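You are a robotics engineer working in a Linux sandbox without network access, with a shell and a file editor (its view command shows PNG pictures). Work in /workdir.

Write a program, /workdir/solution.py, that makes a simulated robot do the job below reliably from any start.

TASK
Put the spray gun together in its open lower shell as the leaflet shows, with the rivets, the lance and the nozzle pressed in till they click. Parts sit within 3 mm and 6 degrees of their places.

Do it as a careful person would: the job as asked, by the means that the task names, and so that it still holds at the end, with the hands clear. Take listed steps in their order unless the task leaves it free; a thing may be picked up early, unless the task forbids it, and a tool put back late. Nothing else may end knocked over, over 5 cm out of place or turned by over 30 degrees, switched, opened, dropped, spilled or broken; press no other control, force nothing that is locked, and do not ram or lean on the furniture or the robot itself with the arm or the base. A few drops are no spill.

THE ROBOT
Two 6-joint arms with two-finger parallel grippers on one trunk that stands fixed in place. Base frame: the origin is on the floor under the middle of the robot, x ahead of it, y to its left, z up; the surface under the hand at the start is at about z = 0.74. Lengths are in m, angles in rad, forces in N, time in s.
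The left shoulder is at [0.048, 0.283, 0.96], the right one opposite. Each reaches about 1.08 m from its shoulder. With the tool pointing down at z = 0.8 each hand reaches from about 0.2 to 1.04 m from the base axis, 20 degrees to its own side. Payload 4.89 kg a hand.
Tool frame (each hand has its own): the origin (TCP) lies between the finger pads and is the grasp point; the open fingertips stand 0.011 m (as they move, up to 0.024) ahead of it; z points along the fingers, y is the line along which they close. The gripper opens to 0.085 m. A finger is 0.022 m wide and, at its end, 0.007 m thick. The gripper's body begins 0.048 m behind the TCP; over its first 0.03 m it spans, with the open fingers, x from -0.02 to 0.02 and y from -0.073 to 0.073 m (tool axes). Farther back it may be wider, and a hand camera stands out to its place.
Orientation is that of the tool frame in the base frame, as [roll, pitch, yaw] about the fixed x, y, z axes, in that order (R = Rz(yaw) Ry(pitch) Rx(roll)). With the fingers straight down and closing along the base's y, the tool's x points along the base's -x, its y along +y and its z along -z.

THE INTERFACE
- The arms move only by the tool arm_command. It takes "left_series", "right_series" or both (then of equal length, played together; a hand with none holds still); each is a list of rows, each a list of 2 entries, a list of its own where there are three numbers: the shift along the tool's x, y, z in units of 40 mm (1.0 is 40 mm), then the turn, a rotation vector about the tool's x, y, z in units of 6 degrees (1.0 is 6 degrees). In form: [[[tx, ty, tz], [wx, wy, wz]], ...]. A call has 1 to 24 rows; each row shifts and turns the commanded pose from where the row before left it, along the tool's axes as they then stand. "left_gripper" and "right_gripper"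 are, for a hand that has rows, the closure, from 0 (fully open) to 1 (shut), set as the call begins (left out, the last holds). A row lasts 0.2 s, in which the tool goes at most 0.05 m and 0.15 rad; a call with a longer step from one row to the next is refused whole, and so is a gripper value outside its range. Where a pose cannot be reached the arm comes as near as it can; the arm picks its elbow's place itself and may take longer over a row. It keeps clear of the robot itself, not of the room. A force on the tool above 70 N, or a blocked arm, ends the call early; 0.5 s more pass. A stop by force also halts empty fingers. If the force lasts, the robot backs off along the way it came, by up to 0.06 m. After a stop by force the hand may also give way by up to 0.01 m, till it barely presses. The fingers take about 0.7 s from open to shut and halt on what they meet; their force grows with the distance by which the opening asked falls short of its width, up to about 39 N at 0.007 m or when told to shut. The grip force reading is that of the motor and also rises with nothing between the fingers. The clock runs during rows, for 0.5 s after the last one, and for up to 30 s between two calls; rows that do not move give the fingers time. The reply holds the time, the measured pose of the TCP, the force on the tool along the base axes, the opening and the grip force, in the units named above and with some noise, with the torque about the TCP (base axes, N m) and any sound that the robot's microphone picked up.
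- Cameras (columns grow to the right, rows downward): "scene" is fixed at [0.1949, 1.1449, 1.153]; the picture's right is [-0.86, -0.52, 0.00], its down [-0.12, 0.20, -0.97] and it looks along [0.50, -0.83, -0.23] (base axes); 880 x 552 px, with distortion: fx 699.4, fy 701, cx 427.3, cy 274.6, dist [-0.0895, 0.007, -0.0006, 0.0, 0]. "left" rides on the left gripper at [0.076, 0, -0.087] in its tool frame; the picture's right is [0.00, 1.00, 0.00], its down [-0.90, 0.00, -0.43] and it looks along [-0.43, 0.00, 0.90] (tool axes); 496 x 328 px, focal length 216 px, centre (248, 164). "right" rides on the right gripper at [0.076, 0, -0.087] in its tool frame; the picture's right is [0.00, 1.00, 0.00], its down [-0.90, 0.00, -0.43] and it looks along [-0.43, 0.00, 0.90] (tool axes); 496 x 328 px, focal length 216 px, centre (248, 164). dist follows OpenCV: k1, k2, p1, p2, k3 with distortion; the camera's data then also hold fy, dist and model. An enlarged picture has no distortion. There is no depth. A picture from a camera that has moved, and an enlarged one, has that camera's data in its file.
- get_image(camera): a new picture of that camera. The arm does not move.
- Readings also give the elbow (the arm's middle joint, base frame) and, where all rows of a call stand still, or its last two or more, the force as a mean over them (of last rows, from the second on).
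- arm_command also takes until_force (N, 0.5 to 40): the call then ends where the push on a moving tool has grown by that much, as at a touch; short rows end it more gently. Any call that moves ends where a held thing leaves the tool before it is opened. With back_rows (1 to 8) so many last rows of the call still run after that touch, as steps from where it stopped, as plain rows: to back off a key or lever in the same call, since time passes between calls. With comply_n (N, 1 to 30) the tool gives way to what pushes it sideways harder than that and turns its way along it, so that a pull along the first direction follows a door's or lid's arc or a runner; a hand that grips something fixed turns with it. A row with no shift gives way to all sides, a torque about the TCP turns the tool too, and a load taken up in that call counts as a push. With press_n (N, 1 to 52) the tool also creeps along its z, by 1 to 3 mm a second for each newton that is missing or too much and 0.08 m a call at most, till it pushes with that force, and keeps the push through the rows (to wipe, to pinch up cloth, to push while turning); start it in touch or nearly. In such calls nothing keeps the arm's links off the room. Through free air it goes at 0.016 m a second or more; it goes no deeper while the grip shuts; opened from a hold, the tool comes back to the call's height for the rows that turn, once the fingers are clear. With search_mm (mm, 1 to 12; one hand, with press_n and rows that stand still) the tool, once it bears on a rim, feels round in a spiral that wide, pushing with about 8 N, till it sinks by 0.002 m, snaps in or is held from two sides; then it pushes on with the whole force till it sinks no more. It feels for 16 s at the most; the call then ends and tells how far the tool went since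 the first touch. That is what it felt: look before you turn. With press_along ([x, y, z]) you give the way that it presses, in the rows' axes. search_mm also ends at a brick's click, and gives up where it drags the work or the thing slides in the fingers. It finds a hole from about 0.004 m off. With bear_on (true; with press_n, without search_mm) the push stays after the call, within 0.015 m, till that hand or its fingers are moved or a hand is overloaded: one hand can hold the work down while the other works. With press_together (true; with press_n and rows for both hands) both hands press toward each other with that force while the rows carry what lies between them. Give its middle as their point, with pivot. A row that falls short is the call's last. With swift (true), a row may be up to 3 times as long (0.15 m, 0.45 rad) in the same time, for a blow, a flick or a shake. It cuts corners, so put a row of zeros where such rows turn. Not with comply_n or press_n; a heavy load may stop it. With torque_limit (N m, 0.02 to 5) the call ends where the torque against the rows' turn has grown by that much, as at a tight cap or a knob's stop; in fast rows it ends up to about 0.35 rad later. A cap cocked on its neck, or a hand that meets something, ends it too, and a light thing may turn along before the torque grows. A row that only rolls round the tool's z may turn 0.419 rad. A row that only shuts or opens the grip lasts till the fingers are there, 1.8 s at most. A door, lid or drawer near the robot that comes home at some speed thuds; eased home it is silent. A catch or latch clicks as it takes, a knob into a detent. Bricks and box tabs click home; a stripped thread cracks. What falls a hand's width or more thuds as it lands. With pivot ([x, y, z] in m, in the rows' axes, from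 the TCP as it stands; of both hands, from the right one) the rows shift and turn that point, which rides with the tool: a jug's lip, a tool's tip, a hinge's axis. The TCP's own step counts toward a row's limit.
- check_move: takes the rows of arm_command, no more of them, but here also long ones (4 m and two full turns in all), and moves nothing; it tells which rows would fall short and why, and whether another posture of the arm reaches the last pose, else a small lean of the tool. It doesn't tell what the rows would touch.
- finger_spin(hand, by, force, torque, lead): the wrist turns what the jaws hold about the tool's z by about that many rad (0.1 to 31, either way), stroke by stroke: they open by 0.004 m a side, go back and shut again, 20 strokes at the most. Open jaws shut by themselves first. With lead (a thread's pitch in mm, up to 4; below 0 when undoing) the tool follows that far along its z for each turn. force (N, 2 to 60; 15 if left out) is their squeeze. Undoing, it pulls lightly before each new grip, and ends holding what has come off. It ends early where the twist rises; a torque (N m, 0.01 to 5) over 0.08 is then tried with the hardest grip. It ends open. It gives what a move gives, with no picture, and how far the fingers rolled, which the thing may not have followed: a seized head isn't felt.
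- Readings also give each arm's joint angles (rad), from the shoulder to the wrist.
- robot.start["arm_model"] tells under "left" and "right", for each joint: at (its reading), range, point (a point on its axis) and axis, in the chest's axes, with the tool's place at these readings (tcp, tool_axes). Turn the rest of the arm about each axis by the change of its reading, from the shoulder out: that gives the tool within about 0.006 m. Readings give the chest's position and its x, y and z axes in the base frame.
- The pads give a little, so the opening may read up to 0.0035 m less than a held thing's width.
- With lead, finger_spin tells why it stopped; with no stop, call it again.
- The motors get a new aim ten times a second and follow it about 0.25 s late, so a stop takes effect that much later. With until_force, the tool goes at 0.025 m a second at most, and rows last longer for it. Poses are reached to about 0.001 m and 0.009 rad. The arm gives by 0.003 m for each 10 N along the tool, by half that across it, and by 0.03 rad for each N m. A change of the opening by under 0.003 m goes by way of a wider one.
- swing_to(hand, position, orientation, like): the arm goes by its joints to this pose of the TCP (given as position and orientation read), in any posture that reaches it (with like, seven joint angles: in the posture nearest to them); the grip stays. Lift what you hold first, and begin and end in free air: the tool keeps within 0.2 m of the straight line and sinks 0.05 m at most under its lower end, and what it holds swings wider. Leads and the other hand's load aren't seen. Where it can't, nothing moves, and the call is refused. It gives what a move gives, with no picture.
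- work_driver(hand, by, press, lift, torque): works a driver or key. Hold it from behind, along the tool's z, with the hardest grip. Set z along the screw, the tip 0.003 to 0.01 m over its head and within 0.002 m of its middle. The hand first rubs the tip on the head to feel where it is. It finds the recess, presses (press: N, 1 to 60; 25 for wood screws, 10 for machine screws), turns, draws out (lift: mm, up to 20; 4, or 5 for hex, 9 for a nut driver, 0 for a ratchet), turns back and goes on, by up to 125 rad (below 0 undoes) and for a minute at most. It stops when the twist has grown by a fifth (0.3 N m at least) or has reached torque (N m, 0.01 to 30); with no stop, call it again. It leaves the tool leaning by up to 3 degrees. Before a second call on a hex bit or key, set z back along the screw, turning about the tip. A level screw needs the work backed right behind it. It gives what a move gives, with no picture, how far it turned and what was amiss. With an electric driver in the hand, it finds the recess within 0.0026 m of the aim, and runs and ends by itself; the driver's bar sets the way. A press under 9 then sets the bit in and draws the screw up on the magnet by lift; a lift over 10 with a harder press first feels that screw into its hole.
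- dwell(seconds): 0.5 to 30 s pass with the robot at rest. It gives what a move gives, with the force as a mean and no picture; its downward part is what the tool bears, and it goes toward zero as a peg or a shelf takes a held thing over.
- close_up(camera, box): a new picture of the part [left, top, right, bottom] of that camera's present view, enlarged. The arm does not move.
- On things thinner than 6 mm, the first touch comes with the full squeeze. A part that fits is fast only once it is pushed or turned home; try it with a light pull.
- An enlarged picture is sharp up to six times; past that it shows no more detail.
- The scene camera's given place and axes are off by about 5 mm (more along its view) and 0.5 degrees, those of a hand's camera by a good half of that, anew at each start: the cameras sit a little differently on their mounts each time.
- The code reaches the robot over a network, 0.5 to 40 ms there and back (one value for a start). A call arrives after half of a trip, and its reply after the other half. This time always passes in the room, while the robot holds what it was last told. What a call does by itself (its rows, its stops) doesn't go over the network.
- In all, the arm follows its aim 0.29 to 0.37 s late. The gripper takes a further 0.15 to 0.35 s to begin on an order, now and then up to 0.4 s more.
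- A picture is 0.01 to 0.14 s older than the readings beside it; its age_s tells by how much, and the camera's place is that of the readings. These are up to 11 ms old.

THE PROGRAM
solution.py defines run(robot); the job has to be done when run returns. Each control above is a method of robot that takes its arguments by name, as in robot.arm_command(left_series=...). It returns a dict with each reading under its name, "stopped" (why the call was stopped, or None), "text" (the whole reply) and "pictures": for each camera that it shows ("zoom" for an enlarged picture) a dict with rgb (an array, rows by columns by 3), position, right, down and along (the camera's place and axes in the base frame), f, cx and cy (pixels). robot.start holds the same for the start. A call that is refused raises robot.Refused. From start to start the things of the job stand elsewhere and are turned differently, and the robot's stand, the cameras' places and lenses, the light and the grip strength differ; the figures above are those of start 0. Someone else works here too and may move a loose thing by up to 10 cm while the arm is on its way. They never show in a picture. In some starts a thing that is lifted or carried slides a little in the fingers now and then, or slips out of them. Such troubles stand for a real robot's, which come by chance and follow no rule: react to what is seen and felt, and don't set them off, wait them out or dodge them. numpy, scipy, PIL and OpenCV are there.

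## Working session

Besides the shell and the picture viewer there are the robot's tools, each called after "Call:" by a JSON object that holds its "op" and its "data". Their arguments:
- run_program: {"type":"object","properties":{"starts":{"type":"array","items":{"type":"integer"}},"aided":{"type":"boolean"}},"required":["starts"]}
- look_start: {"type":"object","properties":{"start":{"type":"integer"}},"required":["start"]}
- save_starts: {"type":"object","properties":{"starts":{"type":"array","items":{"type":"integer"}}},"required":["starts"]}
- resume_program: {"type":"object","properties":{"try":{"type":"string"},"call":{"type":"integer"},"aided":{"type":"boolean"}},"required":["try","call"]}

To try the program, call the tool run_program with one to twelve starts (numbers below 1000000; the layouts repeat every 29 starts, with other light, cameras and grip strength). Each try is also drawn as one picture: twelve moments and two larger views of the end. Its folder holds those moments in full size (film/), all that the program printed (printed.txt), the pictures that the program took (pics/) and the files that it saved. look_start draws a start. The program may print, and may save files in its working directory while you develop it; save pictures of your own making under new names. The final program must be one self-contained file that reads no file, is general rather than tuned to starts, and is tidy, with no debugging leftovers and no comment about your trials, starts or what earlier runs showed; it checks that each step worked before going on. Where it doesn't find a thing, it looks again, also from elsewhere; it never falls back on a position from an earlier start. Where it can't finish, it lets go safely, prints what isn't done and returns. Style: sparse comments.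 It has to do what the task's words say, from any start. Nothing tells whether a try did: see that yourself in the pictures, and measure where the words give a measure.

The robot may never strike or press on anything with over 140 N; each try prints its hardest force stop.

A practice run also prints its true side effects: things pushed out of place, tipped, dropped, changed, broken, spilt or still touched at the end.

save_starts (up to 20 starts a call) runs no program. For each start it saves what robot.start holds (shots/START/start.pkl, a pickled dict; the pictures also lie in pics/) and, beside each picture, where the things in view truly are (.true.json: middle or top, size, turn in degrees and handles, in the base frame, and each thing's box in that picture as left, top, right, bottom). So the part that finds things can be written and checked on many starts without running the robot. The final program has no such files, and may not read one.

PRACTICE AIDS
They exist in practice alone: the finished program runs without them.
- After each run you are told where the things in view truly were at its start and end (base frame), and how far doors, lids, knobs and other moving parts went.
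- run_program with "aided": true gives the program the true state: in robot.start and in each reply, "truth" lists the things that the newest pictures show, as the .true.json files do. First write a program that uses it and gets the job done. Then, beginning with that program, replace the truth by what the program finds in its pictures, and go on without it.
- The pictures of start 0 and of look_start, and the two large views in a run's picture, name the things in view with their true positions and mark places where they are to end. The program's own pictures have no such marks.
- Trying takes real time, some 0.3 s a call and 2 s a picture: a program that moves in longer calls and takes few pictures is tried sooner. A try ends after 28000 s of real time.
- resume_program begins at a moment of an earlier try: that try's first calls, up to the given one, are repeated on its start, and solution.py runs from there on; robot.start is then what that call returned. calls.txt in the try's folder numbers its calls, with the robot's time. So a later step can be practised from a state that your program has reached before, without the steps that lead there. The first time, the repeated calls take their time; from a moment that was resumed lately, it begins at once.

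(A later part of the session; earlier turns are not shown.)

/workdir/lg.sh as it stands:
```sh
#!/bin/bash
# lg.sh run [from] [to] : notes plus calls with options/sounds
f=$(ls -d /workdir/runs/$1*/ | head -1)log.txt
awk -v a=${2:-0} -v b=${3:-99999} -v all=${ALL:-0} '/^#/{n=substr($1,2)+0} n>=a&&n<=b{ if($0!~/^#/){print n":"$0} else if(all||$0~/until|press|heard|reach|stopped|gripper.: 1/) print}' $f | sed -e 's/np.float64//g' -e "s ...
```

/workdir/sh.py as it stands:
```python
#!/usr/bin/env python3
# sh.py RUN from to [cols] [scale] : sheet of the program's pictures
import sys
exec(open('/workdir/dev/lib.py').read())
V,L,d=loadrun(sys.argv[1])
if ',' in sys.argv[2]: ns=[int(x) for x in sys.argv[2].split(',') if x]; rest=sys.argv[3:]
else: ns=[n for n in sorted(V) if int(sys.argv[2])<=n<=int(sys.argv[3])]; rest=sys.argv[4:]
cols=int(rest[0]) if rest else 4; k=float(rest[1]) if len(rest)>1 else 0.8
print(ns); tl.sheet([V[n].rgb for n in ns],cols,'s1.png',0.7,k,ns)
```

```bash
cd /workdir && cat dev/p0_head.py dev/p1_shape.py dev/p2_parts.py
```

```text
"""Assembles the spray gun: pipe, trigger lock, trigger, top shell, five rivets, lance, nozzle.

Parts are found by colour and outline in the hand cameras' pictures, then measured by fitting
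their edges. Poses are 4x4 matrices in metres; the parts' drawings are in millimetres.
"""
import cv2
import numpy as np
from scipy.ndimage import maximum_filter1d
from scipy.spatial.transform import Rotation

MM = 0.001
DEG = np.pi / 180
UP = np.array([0.0, 0.0, 1.0])
inv = np.linalg.inv
norm = np.linalg.norm


# ---------------------------------------------------------------- geometry

def pose(position=(0, 0, 0), axes=None):
    T = np.eye(4)
    T[:3, 3] = position
    if axes is not None:
        T[:3, :3] = axes
    return T


def turn(vector):
    return pose(axes=Rotation.from_rotvec(vector).as_matrix())


def shift(x=0.0, y=0.0, z=0.0):
    return pose((x, y, z))


def rx(a):
    return turn((a, 0, 0))


def ry(a):
    return turn((0, a, 0))


def rz(a):
    return turn((0, 0, a))


def from_twist(x):
    return pose(x[:3]) @ turn(x[3:])


def to_twist(T):
    return np.r_[T[:3, 3], Rotation.from_matrix(T[:3, :3]).as_rotvec()]


def apply(T, points):
    return np.asarray(points, float) @ T[:3, :3].T + T[:3, 3]


def unit(v):
    return np.asarray(v, float) / np.maximum(norm(v, axis=-1, keepdims=True), 1e-12)


def frame(position, z, x):
    """The pose with its z along z and its x as near to x as can be."""
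    z = unit(z)
    y = unit(np.cross(z, x))
    return pose(position, np.column_stack([np.cross(y, z), y, z]))


def above(T, height):
    return shift(z=height) @ T


def heading(T):
    return np.arctan2(T[1, 0], T[0, 0])


def wrap(a):
    return (a + np.pi) % (2 * np.pi) - np.pi


def between(A, B, share):
    step = to_twist(inv(A) @ B)
    return A @ from_twist(share * step)


def gap(A, B):
    step = to_twist(inv(A) @ B)
    return norm(step[:3]), norm(step[3:])


# ---------------------------------------------------------------- part models

TABLE, BLACK, HOLE, STEEL, GREY, RED, YELLOW, GREEN, WHITE, FINGER = range(10)
ALONG_X = ry(np.pi / 2)


class Shape:
    """Flat faces and the edges between them, given in mm."""

    def __init__(self):
        self.faces, self.stuff, self.edge_list = [], [], []

    def face(self, loops, stuff, place):
        self.faces.append([apply(place, np.asarray(loop, float) * MM) for loop in loops])
        self.stuff.append(stuff)
        return len(self.faces) - 1

    def edge(self, a, b, one, other, place, weight):
        self.edge_list.append((*apply(place, np.array([a, b]) * MM), one, other, weight))

    def prism(self, loops, z0, z1, stuff, place=np.eye(4), bore=None, foot=1.0):
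        """The first loop is the outline, the others are openings; foot weighs the lower edges."""
        loops = [np.asarray(loop, float) for loop in loops]
        loops = [loop if (cv2.contourArea(np.float32(loop), True) > 0) == (i == 0) else loop[::-1]
                 for i, loop in enumerate(loops)]
        low, high = ([np.c_[loop, np.full(len(loop), z)] for loop in loops] for z in (z0, z1))
        top = self.face(high, stuff, place)
        bottom = self.face([loop[::-1] for loop in low], stuff, place)
        for k, (a, b) in enumerate(zip(low, high)):
            wall = bore if k and bore is not None else stuff
            walls = [self.face([[a[i - 1], a[i], b[i], b[i - 1]]], wall, place) for i in range(len(a))]
            for i, side in enumerate(walls):
                self.edge(b[i - 1], b[i], top, side, place, 1.0)
                self.edge(a[i - 1], a[i], bottom, side, place, foot)
                self.edge(a[i - 1], b[i - 1], walls[i - 1], side, place, 1.0)
        return self

    def loft(self, rings, stuff, place=np.eye(4), weight=1.0):
        """A closed body through rings that run anticlockwise about a rising z."""
        band = [self.face([rings[0][::-1]], stuff, place)] * len(rings[0])
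        for a, b in zip(rings, rings[1:]):
            walls = [self.face([[a[i - 1], a[i], b[i], b[i - 1]]], stuff, place) for i in range(len(a))]
            for i, side in enumerate(walls):
                self.edge(a[i - 1], a[i], band[i], side, place, weight)
                self.edge(a[i - 1], b[i - 1], walls[i - 1], side, place, weight)
            band = walls
        cap = self.face([rings[-1]], stuff, place)
        for i, side in enumerate(band):
            self.edge(rings[-1][i - 1], rings[-1][i], side, cap, place, weight)
        return self

    def lathe(self, profile, stuff, place=np.eye(4), sides=24, weight=1.0):
        rings = [np.c_[circle(0, 0, r, sides), np.full(sides, z)] for z, r in profile]
        return self.loft(rings, stuff, place, weight)

    def patch(self, outline, z, stuff, place=np.eye(4), weight=1.0):
        ring = np.c_[outline, np.full(len(outline), z + 0.05)]
        face = self.face([ring], stuff, place)
        for i in range(len(ring)):
            self.edge(ring[i - 1], ring[i], face, face, place, weight)
        return self

    def done(self):
        self.stuff = np.array(self.stuff)
        self.normals = unit([np.cross(f[0], np.roll(f[0], -1, 0)).sum(0) for f in self.faces])
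        self.anchors = np.array([f[0][0] for f in self.faces])
        self.corners = np.concatenate([loop for f in self.faces for loop in f])
        self.following = np.concatenate([np.roll(loop, -1, 0) for f in self.faces for loop in f])
        self.owner = np.concatenate([np.full(len(loop), i) for i, f in enumerate(self.faces) for loop in f])
        self.a, self.b, self.one, self.other, self.weight = map(np.array, zip(*self.edge_list))
        self.middle = (self.corners.min(0) + self.corners.max(0)) / 2
        self.dots = np.concatenate([np.linspace(a, b, 2 + int(norm(a - b) / (4 * MM))) for a, b in zip(self.a, self.b)])
        return self


def circle(x, y, r, sides=24):
    a = np.arange(sides) * 2 * np.pi / sides
    return np.c_[x + r * np.cos(a), y + r * np.sin(a)]


def box(x0, x1, y0, y1):
    return np.array([(x0, y0), (x1, y0), (x1, y1), (x0, y1)], float)


def arc(x, y, r, start, end, count):
    a = np.linspace(start, end, count) * DEG
    return list(np.c_[x + r * np.cos(a), y + r * np.sin(a)])


def at_mm(x, y, z=0.0):
    return shift(x * MM, y * MM, z * MM)


# The gun's frame: origin in the middle of the lower shell's underside, x toward the handle, y toward the top.
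SHELL_HEIGHT = 16
OUTLINE = [(-106.4, 43.1), (-106.6, 80), (-104.8, 83.9), (-100.5, 85.9), (-10, 89.2), (68, 89.5), (71.3, 88.2),
           (84.2, 74.7), (85.8, 70.9), (81.4, 37.4), (107.2, -81), (105.9, -86.4), (101, -89.3), (65, -88.4),
           (-26.9, -88.7), (-30, -87.8), (-34.3, -83.5), (-38.1, -83.8), (-44.2, -81.4), (-47, -75.1), (-46.2, -72.1),
           (-49.9, -67.1), (-64.7, 37.1), (-100.6, 36.9), (-104.7, 38.7)]
GUARD = [(-54.8, 37.2), (34.5, 37.5), (60.5, -78.6), (-25.1, -79), (-29.3, -74.2), (-31, -69), (-36.1, -66.2),
         (-40.4, -63.7)]
HOLES = [(-90.8, 76.6), (-69.6, 46.7), (20.2, 79.1), (56.1, -7.5), (-38.1, -74.9)]
TRIGGER_PIN, LOCK_PIN = (4.4, 46.9), (70.3, -63.4)
LABEL = (-62.8, 3.4, 56.7, 73.9)
TRIGGER_BAR = [(-4.9, -5), (-2.9, -31), (3.4, -62.6), (6.6, -87.4), (2.9, -98.8), (3.2, -102.5), (6, -105),
               (10, -105), (12.8, -102.1), (17.3, -88.2), (13.8, -61), (7.6, -29.7), (5.5, -4.2)]
PIPE_SEAT = (40.3, 61.8, 16)
PLUG_LENGTH = 15.5
RACK_RIVETS = [(x, 0, 30) for x in (-98, -62, -26, 10, 46)]
RACK_NOZZLE = (102.6, 0, 32.8)
DIM = dict(hole=3.24, pin=3.0, pin_top=28.1, spigot=20, hub=6.73, bore=3.5, lock_len=32.8, lock_w=4.43, height=19.8,
           block=33.2, bw=11.5, bh=10.7, tube=5.1, barrel=149.7, cl=28, cr=10.67, kr=11.25, hx=20.6, slant=12.23, hlen=159.7, hexl=14.5,
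           hexr=12.7, thr=8.8, thl=10.2, l0=-96, l1=-68, lt=6.2, s0=-49.2, s1=51.8, sr=13.2, n0=71.1, n1=79.8, nr=8.7, plug=5.45,
           l2=95.1, cap=10.95, cap0=-16.1, cap1=0.2, nplug=5.5, nend=16.1, head=6.3, shank=2.8, headh=5.9, capf=8.9, ch0=3, ch1=1.1, capb=9.9, r0=-125, r1=125, rw=18, rh=22)


def lower_shell():
    s = Shape().prism([OUTLINE, GUARD], 0, SHELL_HEIGHT, BLACK, foot=0.3)
    for x, y in HOLES:
        s.lathe([(SHELL_HEIGHT, 4.9), (DIM['spigot'], 4.5)], BLACK, at_mm(x, y), 8, 0)
        s.patch(circle(x, y, DIM['hole'], 16), DIM['spigot'], HOLE, weight=0.5)
    for x, y in (TRIGGER_PIN, LOCK_PIN):
        s.lathe([(SHELL_HEIGHT, DIM['pin']), (DIM['pin_top'] - 1.5, DIM['pin']), (DIM['pin_top'], 2)], STEEL, at_mm(x, y), 16)
    return s.done()


def top_shell(height=SHELL_HEIGHT):
    s = Shape().prism([OUTLINE, GUARD], 0, height, BLACK, foot=0.3)
    for x, y in HOLES:
        s.patch(circle(x, y, DIM['hole'], 16), height, HOLE)
    return s.patch(box(*LABEL), height, YELLOW).done()


def lever(outline, stuff):
    s = Shape().prism([outline], 0, DIM['height'], stuff, foot=0.5)
    return s.patch(circle(0, 0, DIM['bore'], 16), DIM['height'], HOLE, weight=0.5).done()


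def trigger():
    return lever(arc(0, 0, DIM['hub'], -20, 210, 12) + TRIGGER_BAR, RED)


def lock():
    return lever(arc(0, 0, DIM['hub'], -139, 139, 14) + arc(-DIM['lock_len'], 0, DIM['lock_w'], 90, 270, 7), YELLOW)


def coupler(s, mouth):
    """The brass socket, with its mouth at this x and open toward -x."""
    D = DIM
    return s.lathe([(0, D['cr'] - 1.5), (1.5, D['cr']), (4, D['kr']), (18, D['kr']), (19, D['cr'] - 0.3),
                    (D['cl'] - 3.5, D['cr'] - 0.3), (D['cl'], 6.5)], YELLOW, at_mm(mouth, 0) @ ALONG_X)


def pipe():
    D = DIM
    s = Shape()
    rings = [np.c_[arc(D['block'] - 2, D['bw'] - 2, r, 0, 90, 3) + arc(2, D['bw'] - 2, r, 90, 180, 3)
                   + arc(2, 2 - D['bw'], r, 180, 270, 3) + arc(D['block'] - 2, 2 - D['bw'], r, 270, 360, 3), [z] * 12]
             for z, r in ((-D['bh'], 0.6), (1.4 - D['bh'], 2), (D['bh'] - 1.4, 2), (D['bh'], 0.6))]
    s.loft(rings, YELLOW)
    s.lathe([(-D['barrel'], D['tube']), (0, D['tube'])], STEEL, ALONG_X, weight=0.3)
    coupler(s, -D['barrel'] - D['cl'])
    down = at_mm(D['hx'], 0) @ rz((D['slant'] - 90) * DEG) @ ALONG_X
    s.lathe([(9, D['tube']), (D['hlen'], D['tube'])], STEEL, down, weight=0.3)
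    a, b = D['hlen'], D['hlen'] + D['hexl']
    s.lathe([(a, D['hexr'] - 1.5), (a + 1, D['hexr']), (b - 1, D['hexr']), (b, D['hexr'] - 1.5)], YELLOW, down @ rz(np.pi / 6), 6)
    return s.lathe([(b, D['thr']), (b + D['thl'] - 1, D['thr']), (b + D['thl'], D['thr'] - 1)], YELLOW, down).done()


def lance():
    D = DIM
    s = coupler(Shape(), D['l0'])
    s.lathe([(D['l0'] + D['cl'], D['lt']), (D['n0'], D['lt'])], STEEL, ALONG_X, weight=0.3)
    s.lathe([(D['s0'], D['sr'] - 2), (D['s0'] + 2, D['sr']), (D['s1'] - 2, D['sr']), (D['s1'], D['sr'] - 2)], BLACK, ALONG_X @ rz(np.pi / 6), 6)
    s.lathe([(D['n0'], D['nr']), (D['n1'], D['nr'])], STEEL, ALONG_X @ rz(np.pi / 6), 6, 0.3)
    return s.lathe([(D['n1'], D['plug']), (D['l2'] - 1.5, D['plug']), (D['l2'], D['plug'] - 1.5)], STEEL, ALONG_X, weight=0.3).done()


def nozzle():
    D = DIM
    s = Shape().lathe([(D['cap0'], D['capf']), (D['cap0'] + D['ch0'], D['cap']), (D['cap1'] - D['ch1'], D['cap']), (D['cap1'], D['capb'])], GREEN, ALONG_X)
    return s.lathe([(D['cap1'], D['nplug']), (D['nend'] - 1.5, D['nplug']), (D['nend'], D['nplug'] - 1.5)], STEEL, ALONG_X, weight=0.3).done()


def rivet():
    D = DIM
    s = Shape().lathe([(0, D['head']), (D['headh'] - 1.3, D['head']), (D['headh'], D['head'] - 1.3)], GREY)
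    return s.lathe([(-26, 1.8), (-24, D['shank']), (0, D['shank'])], GREY).done()


def rack(with_nozzle):
    s = Shape().prism([box(-125, 125, -18, 18)], 0, 22, WHITE, foot=0)
    if with_nozzle:
        s.lathe([(-16, 9), (-13, 11), (0, 11)], GREEN, at_mm(*RACK_NOZZLE) @ ALONG_X)
    return s.done()


def finger_shape(opening):
    """A little more than the fingers and their links hide, in the tool frame."""
    w, tip = opening / MM / 2, finger_reach(opening) / MM
    knuckle = np.interp(w, [0, 20, 43], [58, 68, 76])
    s = Shape().prism([box(-22, 22, -40, 40)], -70, -53, FINGER)
    for side in (1, -1):
        pad = [(w - 0.3, tip + 0.7), (w + 8, tip + 0.7), (w + 8, tip - 39), (w - 0.3, tip - 39)]
        links = [(w + 7, tip - 6), (w + 13, tip - 14), (w + 15, tip - 37), (w + 32, tip - 48), (knuckle, -62),
                 (knuckle, -75), (14, -75), (w + 3, tip - 42)]
        for outline, half in ((pad, 11.5), (links, 12)):
            s.prism([np.array(outline) * (side, 1)], -half, half, FINGER, frame((0, 0, 0), (1, 0, 0), (0, 1, 0)))
    return s.done()


def finger_reach(opening):
    """How far the fingertips stand ahead of the TCP."""
    lean = np.arcsin(opening / 0.114 - np.sin(6 * DEG))
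    return 0.024 - 0.057 * max(np.cos(6 * DEG) - np.cos(lean), 0)
```

```bash
cd /workdir && cat dev/p3_fit.py dev/p4_find.py
```

```text
# ---------------------------------------------------------------- fitting models to pictures

CAMERA = frame((0.076, 0, -0.087), (-0.4293, 0, 0.9032), (0, 1, 0))
FOCAL, WIDTH, HEIGHT = 215.64, 496, 328
BRIGHT, REDNESS, YELLOWNESS, GREENNESS = range(4)
CHANNELS = np.float32([[1 / 3, 1 / 3, 1 / 3], [1, -0.5, -0.5], [0.5, 0.5, -1], [-0.7, 1, -0.3]])
HUE = {RED: REDNESS, YELLOW: YELLOWNESS, GREEN: GREENNESS}
SHADE = {HOLE: 0, BLACK: 1}


class Lens:
    """How a hand's camera sits on the tool, and the gains that make its table grey."""

    def __init__(self):
        self.mount = CAMERA.copy()
        self.gains = np.ones(3, np.float32)


class View:
    def __init__(self, picture, tool, opening, lens):
        self.rgb = picture['rgb']
        self.f, self.centre = picture['f'], np.array([picture['cx'], picture['cy']]) - 0.5
        self.tool, self.opening, self.lens = tool, opening, lens
        self.fingers = Body(finger_shape(opening), np.eye(4), lens)
        self.blurred = {}

    @property
    def camera(self):
        return self.tool @ self.lens.mount

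    def pixels(self, seen):
        return self.centre + self.f * seen[..., :2] / np.maximum(seen[..., 2:], 0.005)

    def project(self, points):
        return self.pixels(apply(inv(self.camera), points))

    def rays(self, pixels):
        return np.concatenate([(pixels - self.centre) / self.f, np.ones_like(pixels[..., :1])], -1)

    def inside(self, pixels, margin):
        return ((pixels > margin) & (pixels < np.array(self.rgb.shape[1::-1]) - 1 - margin)).all(-1)

    def channels(self, blur):
        if blur not in self.blurred:
            image = (self.rgb * self.lens.gains) @ CHANNELS.T
            self.blurred[blur] = cv2.GaussianBlur(image, (0, 0), blur)
        return self.blurred[blur]


class Body:
    """A shape at a pose: in the base frame, or in the tool frame of the hand whose lens is given."""

    def __init__(self, shape, T, held_by=None):
        self.shape, self.T, self.held_by = shape, T, held_by
        self.pivot = np.eye(4)

    def seen_from(self, view):
        return inv(view.lens.mount if self.held_by is view.lens else view.camera) @ self.T


class Scenery:
    """The faces that a view sees from the front."""

    def __init__(self, view, bodies):
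        self.view = view
        starts, ends, owner, planes, stuff = [], [], [], [], []
        count = 0
        for body in bodies:
            s, T = body.shape, body.seen_from(view)
            normals = s.normals @ T[:3, :3].T
            offset = (normals * apply(T, s.anchors)).sum(1)
            front = offset < -1e-7
            keep = front[s.owner]
            starts.append(view.pixels(apply(T, s.corners[keep])))
            ends.append(view.pixels(apply(T, s.following[keep])))
            owner.append(count + (np.cumsum(front) - 1)[s.owner[keep]])
            planes.append(normals[front] / offset[front, None])
            stuff.append(s.stuff[front])
            count += front.sum()
        self.a, self.b = np.float32(np.concatenate(starts)), np.float32(np.concatenate(ends))
        self.first = np.flatnonzero(np.diff(np.concatenate(owner), prepend=-1))
        self.planes, self.stuff = np.concatenate(planes), np.concatenate(stuff)

    def nearest(self, pixels):
        """The depth and the stuff of the nearest face at each pixel."""
        u, v = np.float32(pixels).T[:, :, None]
        a, d = self.a, self.b - self.a
        slope = d[:, 0] / np.where(d[:, 1] == 0, np.float32(1), d[:, 1])
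        crossed = ((a[:, 1] > v) != (self.b[:, 1] > v)) & (u < a[:, 0] + (v - a[:, 1]) * slope)
        nearness = np.logical_xor.reduceat(crossed, self.first, 1) * (self.view.rays(pixels) @ self.planes.T)
        best = nearness.max(1)
        return 1 / np.maximum(best, 1e-3), np.where(best > 0, self.stuff[nearness.argmax(1)], TABLE)


def contrast(ahead, behind):
    """The channel that shows an edge between two stuffs, and its sign (0: either); None if there is none."""
    if ahead == behind or FINGER in (ahead, behind):
        return None
    if HOLE not in (ahead, behind):
        for stuff, sign in ((ahead, 1), (behind, -1)):
            if stuff in HUE:
                return HUE[stuff], sign
    return BRIGHT, np.sign(SHADE.get(ahead, 2) - SHADE.get(behind, 2))


CONTRAST = np.array([[contrast(a, b) or (-1, 0) for b in range(FINGER + 1)] for a in range(FINGER + 1)])


def outline_samples(view, body, scenery, spacing):
    """Points on the body's visible edges: in its frame, in the picture, their normals, contrast and weight."""
    s, T = body.shape, body.seen_from(view)
    front = ((s.normals @ T[:3, :3].T) * apply(T, s.anchors)).sum(1) < 0
    marked = (s.one == s.other) | (s.stuff[s.one] != s.stuff[s.other])
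    use = (front[s.one] != front[s.other]) | (marked & front[s.one])
    use &= (apply(T, s.a)[:, 2] > 0.02) & (apply(T, s.b)[:, 2] > 0.02) & (s.weight > 0)
    a, b = s.a[use], s.b[use]
    run = view.pixels(apply(T, b)) - view.pixels(apply(T, a))
    length = np.minimum(norm(run, axis=1), 3000) + 1e-9
    total = np.cumsum(length)
    marks = np.arange(spacing / 2, total[-1] if len(total) else 0, spacing)
    k = np.searchsorted(total, marks)
    points = b[k] + (a[k] - b[k]) * ((total[k] - marks) / length[k])[:, None]
    seen = apply(T, points)
    pixels = view.pixels(seen)
    keep = view.inside(pixels, 5)
    keep[keep] = scenery.nearest(pixels[keep])[0] > seen[keep, 2] - 0.4 * MM
    points, pixels, k = points[keep], pixels[keep], k[keep]
    normals = unit(run[k][:, ::-1] * [1, -1])
    kind = CONTRAST[scenery.nearest(pixels + 1.5 * normals)[1], scenery.nearest(pixels - 1.5 * normals)[1]]
    keep = kind[:, 0] >= 0
    return points[keep], pixels[keep], normals[keep], kind[keep], s.weight[use][k][keep]


def find_edges(view, pixels, normals, kind, reach):
    """How far along each normal the picture's edge lies (px), and how strong it is."""
    blur = 0.7 if reach < 8 else 1.3
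    steps = np.arange(-int(reach) - 2, int(reach) + 3)
    line = pixels[:, None] + steps[:, None] * normals[:, None]
    aside = 1.5 * normals[:, None, ::-1] * [1, -1]
    profile = sum(cv2.remap(view.channels(blur), np.float32(line + k * aside), None, cv2.INTER_LINEAR,
                            borderMode=cv2.BORDER_REPLICATE) for k in (-1, 0, 1)) / 3
    rows = np.arange(len(pixels))
    profile = profile[rows, :, kind[:, 0]]
    slope = (profile[:, 2:] - profile[:, :-2]) * blur
    slope = np.where(kind[:, 1:] == 0, abs(slope), slope * kind[:, 1:])
    left, mid, right = slope[:, :-2], slope[:, 1:-1], slope[:, 2:]
    merit = np.where((mid >= left) & (mid > right), np.maximum(mid, 0), 0)
    best = (merit * np.exp(-0.5 * (steps[2:-2] / (0.7 * reach)) ** 2)).argmax(1)
    left, mid, right = left[rows, best], mid[rows, best], right[rows, best]
    fine = np.clip(0.5 * (left - right) / np.minimum(left - 2 * mid + right, -1e-6), -0.5, 0.5)
    return steps[2:-2][best] + fine, merit[rows, best]


class Matches:
    """Edge points of one body paired with edges in one view."""

    def __init__(self, view, body, scenery, reach, spacing):
        self.view, self.body = view, body
        self.points, pixels, self.normals, kind, self.weight = outline_samples(view, body, scenery, spacing)
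        self.count = len(pixels)
        if self.count:
            depth = np.median(apply(body.seen_from(view), self.points)[:, 2])
            self.pixel = depth / view.f
            offset, strength = find_edges(view, pixels, self.normals, kind, np.clip(reach / self.pixel, 2, 60))
            self.target = pixels + offset[:, None] * self.normals
            self.trust = strength ** 2 / (strength ** 2 + 8.0 ** 2)

    def errors(self):
        """Distances (m) to the matched edges, and their slopes by the body's pose and by the camera's mount."""
        T = self.body.seen_from(self.view)
        seen = apply(T, self.points)
        error = ((self.view.pixels(seen) - self.target) * self.normals).sum(1) * seen[:, 2] / self.view.f
        slope = np.c_[self.normals, -(self.normals * seen[:, :2]).sum(1) / seen[:, 2]]
        local, arms = slope @ (T @ self.body.pivot)[:3, :3], apply(inv(self.body.pivot), self.points)
        return error, np.c_[local, np.cross(arms, local)], -np.c_[slope, np.cross(seen, slope)]


def fit(views, free, others=(), reach=(4, 2, 1, 0.6), lenses=(), spacing=6):
    """Moves the free bodies, given as (body, spread about its pivot), and the lenses' mounts
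    till the models' edges lie on the pictures'. Returns the share of each body's edges that then agree."""
    bodies = [body for body, _ in free]
    homes = [body.T @ body.pivot for body in bodies] + [CAMERA] * len(lenses)
    spread = np.concatenate([s for _, s in free] + [[4 * MM] * 3 + [0.5 * DEG] * 3] * len(lenses))
    matches = []
    for width in reach:
        matches = []
        for view in views:
            scenery = Scenery(view, [*bodies, *others, view.fingers])
            matches += [Matches(view, body, scenery, width * MM, spacing) for body in bodies]
        matches = [m for m in matches if m.count]
        for share in (0.6, 0.4, 0.25, 0.2):
            now = [body.T @ body.pivot for body in bodies] + [lens.mount for lens in lenses]
            H = np.diag(spread ** -2.0)
            g = H @ np.concatenate([to_twist(inv(home) @ T) for home, T in zip(homes, now)])
            for m in matches:
                error, by_body, by_mount = m.errors()
                J = np.zeros((m.count, len(spread)))
                k = 6 * bodies.index(m.body)
                J[:, k:k + 6] = by_body
                if m.view.lens in lenses:
                    k = 6 * (len(bodies) + lenses.index(m.view.lens))
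                    J[:, k:k + 6] = by_mount
                scale = max(share * width * MM, 0.5 * m.pixel)
                w = m.weight * m.trust / (1 + (error / scale) ** 2) ** 2 / (1.5 * m.pixel + 0.3 * MM) ** 2
                H += J.T @ (J * w[:, None])
                g += J.T @ (w * error)
            step = -np.linalg.solve(H, g).reshape(-1, 6)
            for body, x in zip(bodies, step):
                body.T = body.T @ body.pivot @ from_twist(x) @ inv(body.pivot)
            for lens, x in zip(lenses, step[len(bodies):]):
                lens.mount = lens.mount @ from_twist(x)
    return [agreement([m for m in matches if m.body is body]) for body in bodies]


def agreement(matches):
    hits = sum((m.weight * (abs(m.errors()[0]) < 0.2 * MM + 0.7 * m.pixel) * (m.trust > 0.2)).sum() for m in matches)
    return hits / (sum(m.weight.sum() for m in matches) + 5)


# ---------------------------------------------------------------- finding parts by colour

CELL = 2 * MM
BENCH = (0.45, 1.12, -0.62, 0.68)


def ramp(value, none, full):
    return np.clip((value - none) / (full - none), 0, 1)


def covered(view, bodies):
    mask = np.zeros(view.rgb.shape[:2], np.uint8)
    for body in bodies:
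        T = body.seen_from(view)
        for face in body.shape.faces:
            cv2.fillPoly(mask, [np.int32(view.pixels(apply(T, loop)).round()) for loop in face], 1)
    return cv2.dilate(mask, np.ones((5, 5), np.uint8)) > 0


def stuff_maps(view, others):
    """How much each pixel looks like each of the telling stuffs."""
    hidden = covered(view, [view.fingers, *others])
    r, g, b = cv2.GaussianBlur(view.rgb * view.lens.gains, (0, 0), 0.6).transpose(2, 0, 1)
    bright = (r + g + b) / 3
    level = np.percentile(bright[~hidden | hidden.all()], 65)
    scale = bright + 0.15 * level
    maps = {RED: ramp((r - g - np.maximum(g - b, 0)) / scale, 0.08, 0.25),
            YELLOW: ramp((np.minimum(r, g) - b) / scale, 0.12, 0.3),
            GREEN: ramp((g - np.maximum(r, b)) / scale, 0.1, 0.25)}
    plain = 1 - np.maximum.reduce(list(maps.values()))
    maps[BLACK] = ramp(bright / level, 0.68, 0.48) * plain
    maps[WHITE] = ramp(bright / level, 1.0, 1.2) * plain
    return {stuff: np.float32(image * ~hidden) for stuff, image in maps.items()}


def templates(shape, stuffs):
    """For each stuff, weights that favour it where the shape shows it from above and refuse it all round."""
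    half = int(norm(shape.corners[:, :2] - shape.middle[:2], axis=1).max() / CELL) + 8
    plan = np.zeros((2 * half + 1,) * 2, np.uint8)
    for i in sorted(np.flatnonzero(shape.normals[:, 2] > 0.01), key=lambda i: shape.faces[i][0][:, 2].mean()):
        loops = [np.int32(16 * (half + (loop[:, :2] - shape.middle[:2]) / CELL)) for loop in shape.faces[i]]
        cv2.fillPoly(plan, loops, int(shape.stuff[i]), shift=4)
    shown = {stuff: np.uint8(plan == stuff) for stuff in stuffs if (plan == stuff).any()}
    total = sum(np.sqrt(mask.sum()) for mask in shown.values())
    weights = {}
    for stuff, mask in shown.items():
        ring = (cv2.distanceTransform(1 - mask, cv2.DIST_L2, 3) < 7) & (mask == 0)
        weights[stuff] = np.float32((mask / mask.sum() - ring / ring.sum()) * np.sqrt(mask.sum()) / total)
    return weights


def sightings(view, shape, height, others=(), count=3):
    """The likeliest level poses, with their scores, of a shape whose origin lies at this height."""
    plane = height + 0.75 * shape.corners[:, 2].max()
    x, y = np.meshgrid(np.arange(*BENCH[:2], CELL), np.arange(*BENCH[2:], CELL))
    seen = apply(inv(view.camera), np.dstack([x, y, np.full(x.shape, plane)]))
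    pixels = np.float32(view.pixels(seen))
    rows, columns = np.nonzero(view.inside(pixels, 0) & (seen[..., 2] > 0))
    if not len(rows):
        return []
    crop = np.s_[rows.min():rows.max() + 1, columns.min():columns.max() + 1]
    x, y, pixels = x[crop], y[crop], pixels[crop]
    maps = stuff_maps(view, others)
    weights = templates(shape, maps)
    blur = max(0.3, 0.4 * CELL * view.f / np.median(seen[rows, columns, 2]))
    plans = {s: cv2.remap(cv2.GaussianBlur(maps[s], (0, 0), blur), pixels, None, cv2.INTER_LINEAR) for s in weights}
    size = len(next(iter(weights.values())))
    angles = np.linspace(-180, 180, int(np.clip(size, 36, 90)), endpoint=False)
    scores = np.zeros((len(angles), *x.shape), np.float32)
    for score, angle in zip(scores, angles):
        spin = cv2.getRotationMatrix2D((size // 2, size // 2), -angle, 1)
        for s in weights:
            score += cv2.filter2D(plans[s], -1, cv2.warpAffine(weights[s], spin, (size, size)),
                                  borderType=cv2.BORDER_CONSTANT)
    found = []
    for _ in range(count):
        k, i, j = np.unravel_index(scores.argmax(), scores.shape)
        T = shift(x[i, j], y[i, j], height) @ rz(angles[k] * DEG) @ shift(*-shape.middle[:2])
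        found.append((float(scores[k, i, j]), T))
        scores[abs(wrap((angles - angles[k]) * DEG)) < 0.6, max(i - 10, 0):i + 11, max(j - 10, 0):j + 11] = -1
    return found


def balance(view):
    """Sets the lens's gains so that the greater part of this view, the table, is grey."""
    colour = np.median(view.rgb[~covered(view, [view.fingers])], axis=0)
    view.lens.gains = np.float32(colour.mean() / colour)
```

```bash
cd /workdir && cat dev/p5_arm.py dev/x_dev.py dev/e9.py dev/lib.py
```

```text
# ---------------------------------------------------------------- arms

STILL = np.zeros(6)
DOWN = ry(np.pi)


class Trouble(Exception):
    """The job can't go on."""


class Mishap(Exception):
    """A step went wrong in a way that another try may mend."""


class Kinematics:
    def __init__(self, start, name):
        model = start['arm_model'][name]
        chest = pose(start['chest position'], np.transpose(start['chest axes']))
        self.real = np.flatnonzero(norm(model['axis'], axis=1) > 0.5)
        self.rest, self.limits = np.array(model['at'])[self.real], np.array(model['range'])[self.real]
        self.points = apply(chest, model['point'])[self.real]
        self.axes = unit(model['axis'])[self.real] @ chest[:3, :3].T
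        self.tool = chest @ pose(model['tcp'], np.transpose(model['tool_axes']))

    def forward(self, q):
        T, axes, points = np.eye(4), [], []
        for axis, point, angle in zip(self.axes, self.points, q - self.rest):
            axes.append(T[:3, :3] @ axis)
            points.append(apply(T, point))
            R = cv2.Rodrigues(axis * angle)[0]
            T = T @ pose(point - R @ point, R)
        T = T @ self.tool
        return T, np.c_[np.cross(axes, T[:3, 3] - np.array(points)), axes].T

    def solve(self, target):
        """The joint angles for this pose with the elbow up and the wrist as at rest, or None."""
        q = self.rest.copy()
        for _ in range(30):
            T, J = self.forward(q)
            error = np.r_[target[:3, 3] - T[:3, 3], cv2.Rodrigues(target[:3, :3] @ T[:3, :3].T)[0].ravel()]
            if norm(error) < 1e-3:
                q[5] = wrap(q[5])
                return q
            step = J.T @ np.linalg.solve(J @ J.T + 1e-4 * np.eye(6), error)
            q += step * min(1, 0.6 / abs(step).max())
            q[2] = max(q[2], 0.1)
        return None

    def ease(self, target):
        """How far (rad) the joints stay from their stops and from the stretched arm; below 0 if out of reach."""
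        q = self.solve(target)
        if q is None:
            return -1.0
        room = np.minimum(q - self.limits[:, 0], self.limits[:, 1] - q) + [0, 0, 0, 0, 0, 0.2]
        return min(room.min(), 0.6 * abs(np.sin(q[4])) + 0.12)

    def route(self, start, end):
        """Poses along the straight way that turn the wrist the way round that its stops allow."""
        a, b = self.solve(start), self.solve(end)
        if a is None or b is None or abs(a[5] - b[5]) < 2:
            return [end]
        return [pose((start + k * (end - start))[:3, 3], self.forward(a + k * (b - a))[0][:3, :3])
                for k in (1 / 3, 2 / 3)] + [end]


class Arm:
    def __init__(self, cell, name):
        self.cell, self.name = cell, name
        self.kinematics = Kinematics(cell.robot.start, name)
        self.lens = Lens()
        self.aim = self.tool
        self.load = None

    def reading(self, key):
        return np.array(self.cell.latest[f'{self.name}_{key}'])

    @property
    def tool(self):
        return pose(self.reading('position'), Rotation.from_euler('xyz', self.reading('orientation')).as_matrix())

    @property
    def opening(self):
        return float(self.reading('grip_width'))

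    def command(self, twists, opening=None, **options):
        """One call; keeps track of the commanded pose and returns why it stopped early, or None."""
        options[f'{self.name}_series'] = [[list(x[:3] / 0.04), list(x[3:] / (6 * DEG))] for x in twists]
        if opening is not None:
            options[f'{self.name}_gripper'] = closure_for(opening)
        reply = self.cell.latest = self.cell.robot.arm_command(**options)
        self.cell.snaps += 'snap' in str(reply.get('heard'))
        for x in twists:
            self.aim = self.aim @ from_twist(x)
        short = reply['stopped'] or ('out of reach' if 'out of reach' in reply['text'] else None)
        if short:
            self.aim = self.tool
        if self.load is not None and self.opening < self.load - 0.004:
            self.load = None
            raise Mishap(f'the {self.name} hand lost what it held')
        return short

    def move(self, *path, step=0.04, rest=0, **options):
        """Runs through these poses; returns why it stopped early, or None."""
        stops = waypoints([self.aim, *path], step)
        twists = [to_twist(inv(a) @ b) for a, b in zip(stops, stops[1:])] + [STILL] * rest
        for i in range(0, len(twists), 24):
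            stopped = self.command(twists[i:i + 24], **options)
            if stopped:
                return stopped
        return None

    def reach(self, *path, **options):
        """Runs through these poses and makes sure that it came to rest at the last."""
        stopped = self.move(*path, rest=4, **options)
        miss, twist = gap(self.tool, path[-1])
        if stopped or miss > 0.008 or twist > 3 * DEG:
            raise Mishap(f'the {self.name} hand did not arrive')

    def travel(self, target, opening=None):
        """Goes to a pose by way of a height that clears what lies on the table."""
        start, end = self.aim, target
        if norm((start - end)[:2, 3]) > 0.03:
            start, end = (above(T, max(self.cell.table + 0.105 - T[2, 3], 0)) for T in (start, end))
        self.reach(start, *self.kinematics.route(start, end), target, step=0.045, opening=opening)

    def settle(self, target, within=0.4 * MM, point=(0, 0, 0), tries=6):
        """Corrects the pose till this point of the tool is where the target puts it."""
        for _ in range(tries):
            miss = norm(apply(self.tool, point) - apply(target, point))
            if miss < within and gap(self.tool, target)[1] < 0.5 * DEG:
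                break
            self.move(between(self.tool, target, 0.8) @ inv(self.tool) @ self.aim, step=0.005, rest=3)

    def grip(self, opening):
        self.load = None
        self.command([STILL] * 7, opening)

    def picture(self, points=None):
        """A whole view, or an enlarged one round these points."""
        robot = self.cell.robot
        if points is None:
            picture = robot.get_image(camera=self.name)['pictures'][self.name]
        else:
            seen = apply(inv(self.tool @ self.lens.mount), points)
            size = np.array([WIDTH, HEIGHT])
            pixels = np.clip(size / 2 + FOCAL * seen[:, :2] / np.maximum(seen[:, 2:], 0.02), 0, size)
            half = size / 2 * np.clip((np.ptp(pixels, axis=0) * 1.1 / size).max() + 0.03, 1 / 6, 1)
            middle = np.clip((pixels.min(0) + pixels.max(0)) / 2, half, size - half)
            window = [float(v) for v in (*(middle - half), *(middle + half))]
            picture = robot.close_up(camera=self.name, box=window)['pictures']['zoom']
        axes = frame((0, 0, 0), picture['along'], picture['right'])[:3, :3] @ CAMERA[:3, :3].T
        return View(picture, pose(self.reading('position'), axes), self.opening, self.lens)


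def closure_for(opening):
    return float(np.interp(opening, [0, 0.0083, 0.0173, 0.034, 0.059, 0.085], [1, 0.9, 0.8, 0.6, 0.3, 0]))


def waypoints(path, step):
    """Poses no more than a step apart through these."""
    stops = path[:1]
    for here, target in zip(path, path[1:]):
        length, angle = gap(here, target)
        count = int(max(length / step, angle / min(0.14, 8 * step)) + 0.999)
        stops += [between(here, target, (k + 1) / count) for k in range(count)]
    return stops


# ---- development only
import pickle, time


class Spy:
    def __init__(s, robot):
        s.r = robot; s.start = robot.start; s.Refused = robot.Refused; s.n = 0; s.truth = {}
    def __getattr__(s, k):
        f = getattr(s.r, k)
        def g(**kw):
            r = f(**kw); s.n += 1
            for t in r.get('truth') or []:
                TRUTH.append((s.n, t['name'], t.get('centre'), t.get('yaw')))
            if k not in ('get_image', 'close_up'):
                h = 'left' if ('left_series' in kw or kw.get('hand') == 'left') else 'right'
                opts = {a: (round(b, 2) if isinstance(b, float) else b) for a, b in kw.items() if not a.endswith('series') and a != 'press_along'}
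                extra = ' '.join(l.split('the force on the tool changed by')[0][:160] + '|' for l in r['text'].split('\n') if not l.startswith(('right_', 'chest', 'left_', 't:', 'left joints', 'right joints')))
                if h + '_position' in r:
                    LOG.append('#%d t%.1f %s n%d %s p%s F%s M%s w%.1f g%.0f %s' % (s.n, r['t'], h[0], len(kw.get(h + '_series', [])), opts, np.round(np.array(r[h + '_position']) * 1000, 1).tolist(), r[h + '_ft_force'], r[h + '_moment'], r[h + '_grip_width'] * 1000, r[h + '_gripper_force'], extra or ''))
                TEXTS.append((s.n, r.get('text')))
            return r
        return g


LOG, TEXTS, VIEWS, TRUTH = [], [], [], []
_picture = Arm.picture


def spy_picture(self, points=None):
    v = _picture(self, points)
    VIEWS.append(dict(n=self.cell.robot.n, hand=self.name, rgb=v.rgb, f=v.f, cx=v.centre[0] + .5, cy=v.centre[1] + .5, tool=v.tool, opening=v.opening, mount=self.lens.mount.copy(), gains=self.lens.gains.copy()))
    v.n = self.cell.robot.n
    return v


Arm.picture = spy_picture


def fmt(T):
    return '[%.2f %.2f %.2f yaw %.2f tilt %.2f %.2f]' % (*(T[:3, 3] * 1000), heading(T) / DEG, *(T[2, :2] / DEG))


def tw(T):
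    return np.round(to_twist(T) * np.repeat([1000, 1 / DEG], 3), 2).tolist()


def note(*a):
    LOG.append('   ' + ' '.join(str(x) for x in a))


def dump(**more):
    open('log.txt', 'w').write('\n'.join(LOG) + '\n')
    pickle.dump(dict(views=VIEWS, texts=TEXTS, truth=TRUTH, **more), open('views.pkl', 'wb'))


STATES = {}


def checkpoint(c, name):
    st = dict(table=c.table, lens={a.name: (a.lens.mount, a.lens.gains) for a in (c.left, c.right)},
              parts={p.name: (p.T, p.seat) for p in c.parts}, n=c.robot.n, name=name)
    STATES[name] = pickle.loads(pickle.dumps(st))
    note('CHECKPOINT', name, c.robot.n)


def restore(c, st):
    c.table = st['table']; c.robot.n = st['n']
    for a in (c.left, c.right):
        a.lens.mount, a.lens.gains = st['lens'][a.name]
    for p in c.parts:
        if p.name in st['parts']:
            p.T, p.seat = st['parts'][p.name]
    if 'top shell' not in st['parts']:
        c.parts.remove(c.top); c.gun.name, c.gun.shape = 'gun', top_shell(32)
        c.gun.T = st['parts']['gun'][0]
    if c.nozzle.T is not None:
        c.rack.shape = rack(False)


def run(robot):
    c = Job(Spy(robot))
    try:
        for name in ('survey', 'fit_pipe', 'fit_lock', 'fit_trigger', 'fit_top', 'turn_gun', 'fit_rivets', 'fit_lance', 'fit_nozzle', 'finish'):
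            getattr(c, name)()
            checkpoint(c, name)
    except (Trouble, Mishap) as e:
        print('trouble', e)
        note('TROUBLE', e)
        checkpoint(c, 'end')
    finally:
        dump(states=STATES)
import sys, pickle
sys.path.insert(0,'/workdir/dev')
import tools as tl
for f in ('p0_head','p1_shape','p2_parts','p3_fit','p4_find'):
    exec(compile(open(f'/workdir/dev/{f}.py').read(), f, 'exec'))
def views6(d,names,lenses):
    out=[]
    for n in names:
        p=d[n]; out.append(View(p, tl.camT(p)@inv(CAMERA), 0.085, lenses[p['hand']])); out[-1].name=n
    return out
def lenses0():
    L={h:Lens() for h in ('left','right')}
    for h in L: L[h].mount=CAMERA@tl.M0[h]
    return L
def overlay(view,bodies,k=2,others=(),g=0.7,reach=1.0,spacing=5,fingers=True):
    im=cv2.resize(tl.gam(view.rgb,g),None,fx=k,fy=k,interpolation=cv2.INTER_CUBIC)
    sc=Scenery(view,list(bodies)+list(others)+([Body(finger_shape(view.opening),np.eye(4),view.lens)] if fingers else []))
    for b in bodies:
        m=Matches(view,b,sc,reach*MM,spacing)
        if not m.count: continue
        px=view.pixels(apply(b.seen_from(view),m.points)); e=m.errors()[0]
        for p,t,ee,tr in zip(px,m.target,e,m.trust):
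            ok=abs(ee)<0.2*MM+0.7*m.pixel and tr>0.2
            cv2.circle(im,tuple(np.int32(((p+.5)*k-.5)*16)),18,(0,255,0) if ok else (255,0,255),-1,cv2.LINE_AA,4)
    return im
FLAT=np.array([20*MM,20*MM,1e-5,1e-5,1e-5,0.3])
FREE=np.array([20*MM]*3+[0.3]*3)
def fmt(T):
    return '%8.2f %8.2f %8.2f  yaw %7.2f tilt %.2f %.2f'%(*(T[:3,3]*1000),heading(T)/DEG,*(T[2,:2]/DEG))
def loadrun(run,mounts=True):
    import glob
    d=pickle.load(open(glob.glob(f'/workdir/runs/{run}*/views.pkl')[0],'rb')); L={h:Lens() for h in('left','right')}; V={}
    for p in d['views']:
        if mounts: L[p['hand']].mount=p['mount']; L[p['hand']].gains=p['gains']
        v=View(p,p['tool'],p['opening'],L[p['hand']]); v.n=p['n']; v.hand=p['hand']; V[p['n']]=v
    return V,L,d
def tw(T): return np.round(to_twist(T)*np.repeat([1000,1/DEG],3),2).tolist()
LEVEL=np.array([20*MM,20*MM,3*MM,0.001,0.001,0.3])
import json,glob
def truth(s):
    out={}
    for f in sorted(glob.glob(f'/workdir/shots/{s}/pics/*.true.json')):
        d=json.load(open(f))
        for t in (d if isinstance(d,list) else d.get('things',d)):
            if t['name']=='push rivet': out.setdefault('rivets',set()).add(tuple(t['centre']))
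            else: out[t['name']]=t
    return out
PIPE_OFF=inv(shift(.789,.301,.751)@rz(130*DEG))@shift(.8886,.2882,.751)@rz(-64.93*DEG)
def poses(t):
    P=lambda n,z:shift(*t[n]['centre'][:2],z)@rz(t[n]['yaw']*DEG)
    o={}
    for k,n,z,off in (('lower','lower gun shell',.74,np.eye(4)),('top','top gun shell',.74,np.eye(4)),('pipe','gun valve pipe',.751,PIPE_OFF),('trigger','gun trigger',.74,at_mm(-4.8,49.2)),('lock','trigger lock',.74,at_mm(15.3,0)),('lance','short lance',.7515,rz(-105.7*DEG))):
        if n in t: o[k]=P(n,z)@off
    return o
```

```bash
cd /workdir && ls runs | tail -8 && ALL=1 W=200 ./lg.sh 021_start23 | tail -60
```

```text
017_start0
018_start0
019_start0
020_start0
021_start1
021_start14
021_start23
021_start3
#1 t2.4 l n8 {} p[562.0, 361.4, 980.4] F[-1.0, 0.0, 0.3] M[-0.01, 0.05, 0.0] w85.1 g0 
#2 t5.0 r n10 {} p[769.1, -199.9, 1058.8] F[0.6, 0.9, 0.6] M[0.0, 0.01, -0.01] w85.2 g0 
2:   spot top shell 0.83 0.52 [728.39 -256.68 740.00 yaw -86.26 tilt -0.00 0.00]
2:   spot rivet rack 0.63 0.69 [932.42 -239.06 740.00 yaw -90.32 tilt 0.00 0.00]
#8 t10.2 r n13 {} p[728.2, -256.9, 920.9] F[0.7, 0.4, 0.0] M[-0.01, 0.01, -0.02] w85.2 g0 
#11 t13.2 r n12 {} p[675.8, -270.3, 914.1] F[-0.1, 0.5, 0.9] M[0.03, -0.03, -0.01] w85.2 g0 
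#14 t16.3 r n12 {} p[721.0, -250.7, 922.4] F[0.9, 1.1, 0.5] M[0.01, -0.02, 0.02] w85.2 g0 
#17 t18.9 r n10 {} p[765.4, -256.3, 918.0] F[-0.6, 0.3, -0.2] M[-0.02, -0.02, -0.02] w85.2 g0 
17:   calibrate right [0.94 0.97 0.95 0.96] [729.23 -255.87 740.28 yaw -86.31 tilt 0.00 -0.00] [1.29, 0.36, 4.51, 0.02, -0.03, -0.1]
17:   measure rivet rack 0.69 [931.62 -240.92 740.28 yaw -90.06 tilt 0.00 0.00] [1.86, -0.78, 0.0, 0.0, -0.0, 0.27]
#22 t21.7 r n9 {} p[578.4, -360.9, 979.5] F[0.4, -0.4, 0.7] M[-0.01, 0.03, 0.01] w85.2 g0 
#23 t24.9 l n13 {} p[759.4, 51.4, 1060.7] F[0.0, 0.5, 0.3] M[-0.01, -0.01, 0.01] w85.1 g0 
23:   spot lower shell 0.8 0.72 [842.48 35.79 740.28 yaw -76.73 tilt -0.00 -0.00]
23:   spot lance 0.74 0.83 [654.43 87.99 751.78 yaw -75.01 tilt 0.00 0.00]
23:   spot lance 0.57 0.62 [654.77 86.71 751.78 yaw 104.95 tilt -0.00 -0.00]
#29 t29.3 l n8 {} p[835.0, 34.6, 929.1] F[-0.8, 0.6, 0.3] M[-0.01, -0.03, 0.0] w85.1 g0 
#32 t32.1 l n11 {} p[791.2, 66.3, 918.3] F[-0.2, 0.1, -0.3] M[0.02, 0.01, 0.0] w85.1 g0 
#35 t34.4 l n8 {} p[863.4, 28.9, 927.8] F[-0.4, 0.3, 0.0] M[0.0, -0.03, -0.01] w85.1 g0 
#38 t37.6 l n13 {} p[842.0, 44.7, 927.6] F[0.5, -0.1, -0.3] M[0.0, 0.01, 0.02] w85.1 g0 
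38:   calibrate left [0.94 0.94 0.92 0.95] [844.40 35.44 740.34 yaw -76.93 tilt -0.00 0.00] [-0.3, -0.14, -1.78, -0.26, 0.03, 0.14]
#41 t42.1 l n15 {} p[738.7, 269.8, 1060.8] F[0.3, -0.7, 0.7] M[-0.01, 0.0, 0.0] w85.1 g0 
41:   spot valve pipe 0.56 0.69 [950.82 293.36 751.28 yaw -76.08 tilt 0.00 0.00]
41:   spot trigger 0.86 0.93 [742.69 255.20 740.28 yaw -124.61 tilt -0.00 -0.00]
41:   spot trigger 0.82 0.58 [655.93 300.42 740.28 yaw 55.59 tilt 0.00 0.00]
41:   spot trigger lock 0.86 0.83 [660.32 391.44 740.28 yaw -101.46 tilt -0.00 0.00]
41:   spot trigger lock 0.82 0.33 [666.35 421.20 740.28 yaw 78.43 tilt 0.00 -0.00]
41:   CHECKPOINT survey 47
41:   choose valve pipe 3 [0.11 0.01 0.  ]
#48 t47.1 l n14 {'left_gripper': 0.0} p[930.3, 379.2, 852.9] F[0.1, 0.1, 0.4] M[0.01, 0.01, 0.0] w85.1 g0 
48:   measure valve pipe 0.77 [950.05 293.06 751.28 yaw -76.05 tilt 0.00 0.00] [0.11, -0.82, 0.0, 0.0, -0.0, 0.02]
#52 t49.1 l n6 {'left_gripper': 0.7} p[928.5, 377.8, 799.0] F[-0.1, -0.4, 0.1] M[0.0, 0.02, -0.02] w25.8 g0 
#53 t50.5 l n4 {} p[929.5, 376.2, 798.1] F[0.4, -0.1, 0.7] M[-0.05, -0.02, 0.03] w25.8 g0 
#54 t52.9 l n9 {'until_force': 5} p[930.3, 375.7, 768.0] F[0.3, -0.8, 0.9] M[0.01, 0.01, -0.03] w25.8 g0 
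#55 t55.3 l n7 {'left_gripper': 1.0} p[930.3, 375.8, 768.0] F[-0.4, 0.1, -0.1] M[-0.04, -0.03, -0.05] w10.1 g43 
55:   off [0.93, -0.78, -0.29, 0.03, 0.4, -0.01]
55:   carry valve pipe [9, 9, 7, 6, 11, 11, 12, 13, 14, 14, 14, 13, 13, 11, 11, 11, 9, 8, 5, 5, 4]
#56 t56.4 l n2 {} p[930.1, 376.0, 775.3] F[0.5, -0.2, -2.0] M[0.17, -0.02, 0.02] w10.1 g43 
#57 t61.8 l n24 {} p[894.5, 93.9, 796.7] F[-0.9, 1.7, 1.0] M[-0.16, 0.07, -0.24] w10.1 g42 
#58 t62.6 l n1 {} p[894.5, 93.9, 796.6] F[-0.6, 1.5, 0.4] M[-0.15, 0.03, -0.18] w10.1 g43 
58:   sight valve pipe [0.78 0.  ] in hand [-0.7, -0.12, -1.39, 0.24, 5.62, 0.23] host [-0.05, -0.07, 0.0, -0.0, -0.0, 0.03]
58:   sight valve pipe [0.77 0.01] in hand [-0.68, -0.12, -1.58, 0.25, 5.69, 0.22] host [-1.62, -4.24, 0.0, -0.0, -0.0, -1.44]
58:   relocate 0.01 [838.16 33.74 740.28 yaw -79.87 tilt -0.00 0.00]
58:   MISHAP the gun is not where it was
58:   TROUBLE the gun is not where it was
58:   CHECKPOINT end 65
```

```bash
cd /workdir && ./sh.py 021_start23 47 66 4 0.8; ls runs/021_start23 runs/021_start23/film; cat runs/021_start23/printed.txt | tail -30
```

```text
[47, 49, 50, 51, 59, 60, 61, 62, 63, 64, 65]
runs/021_start23:
calls.txt
film
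film.png
log.txt
pics
printed.txt
solution.py
views.pkl

runs/021_start23/film:
00_0s.png
01_6s.png
02_13s.png
03_19s.png
04_25s.png
05_32s.png
06_38s.png
07_43s.png
08_49s.png
09_55s.png
10_62s.png
11_63s.png
the gun is not where it was; trying again
trouble the gun is not where it was
```

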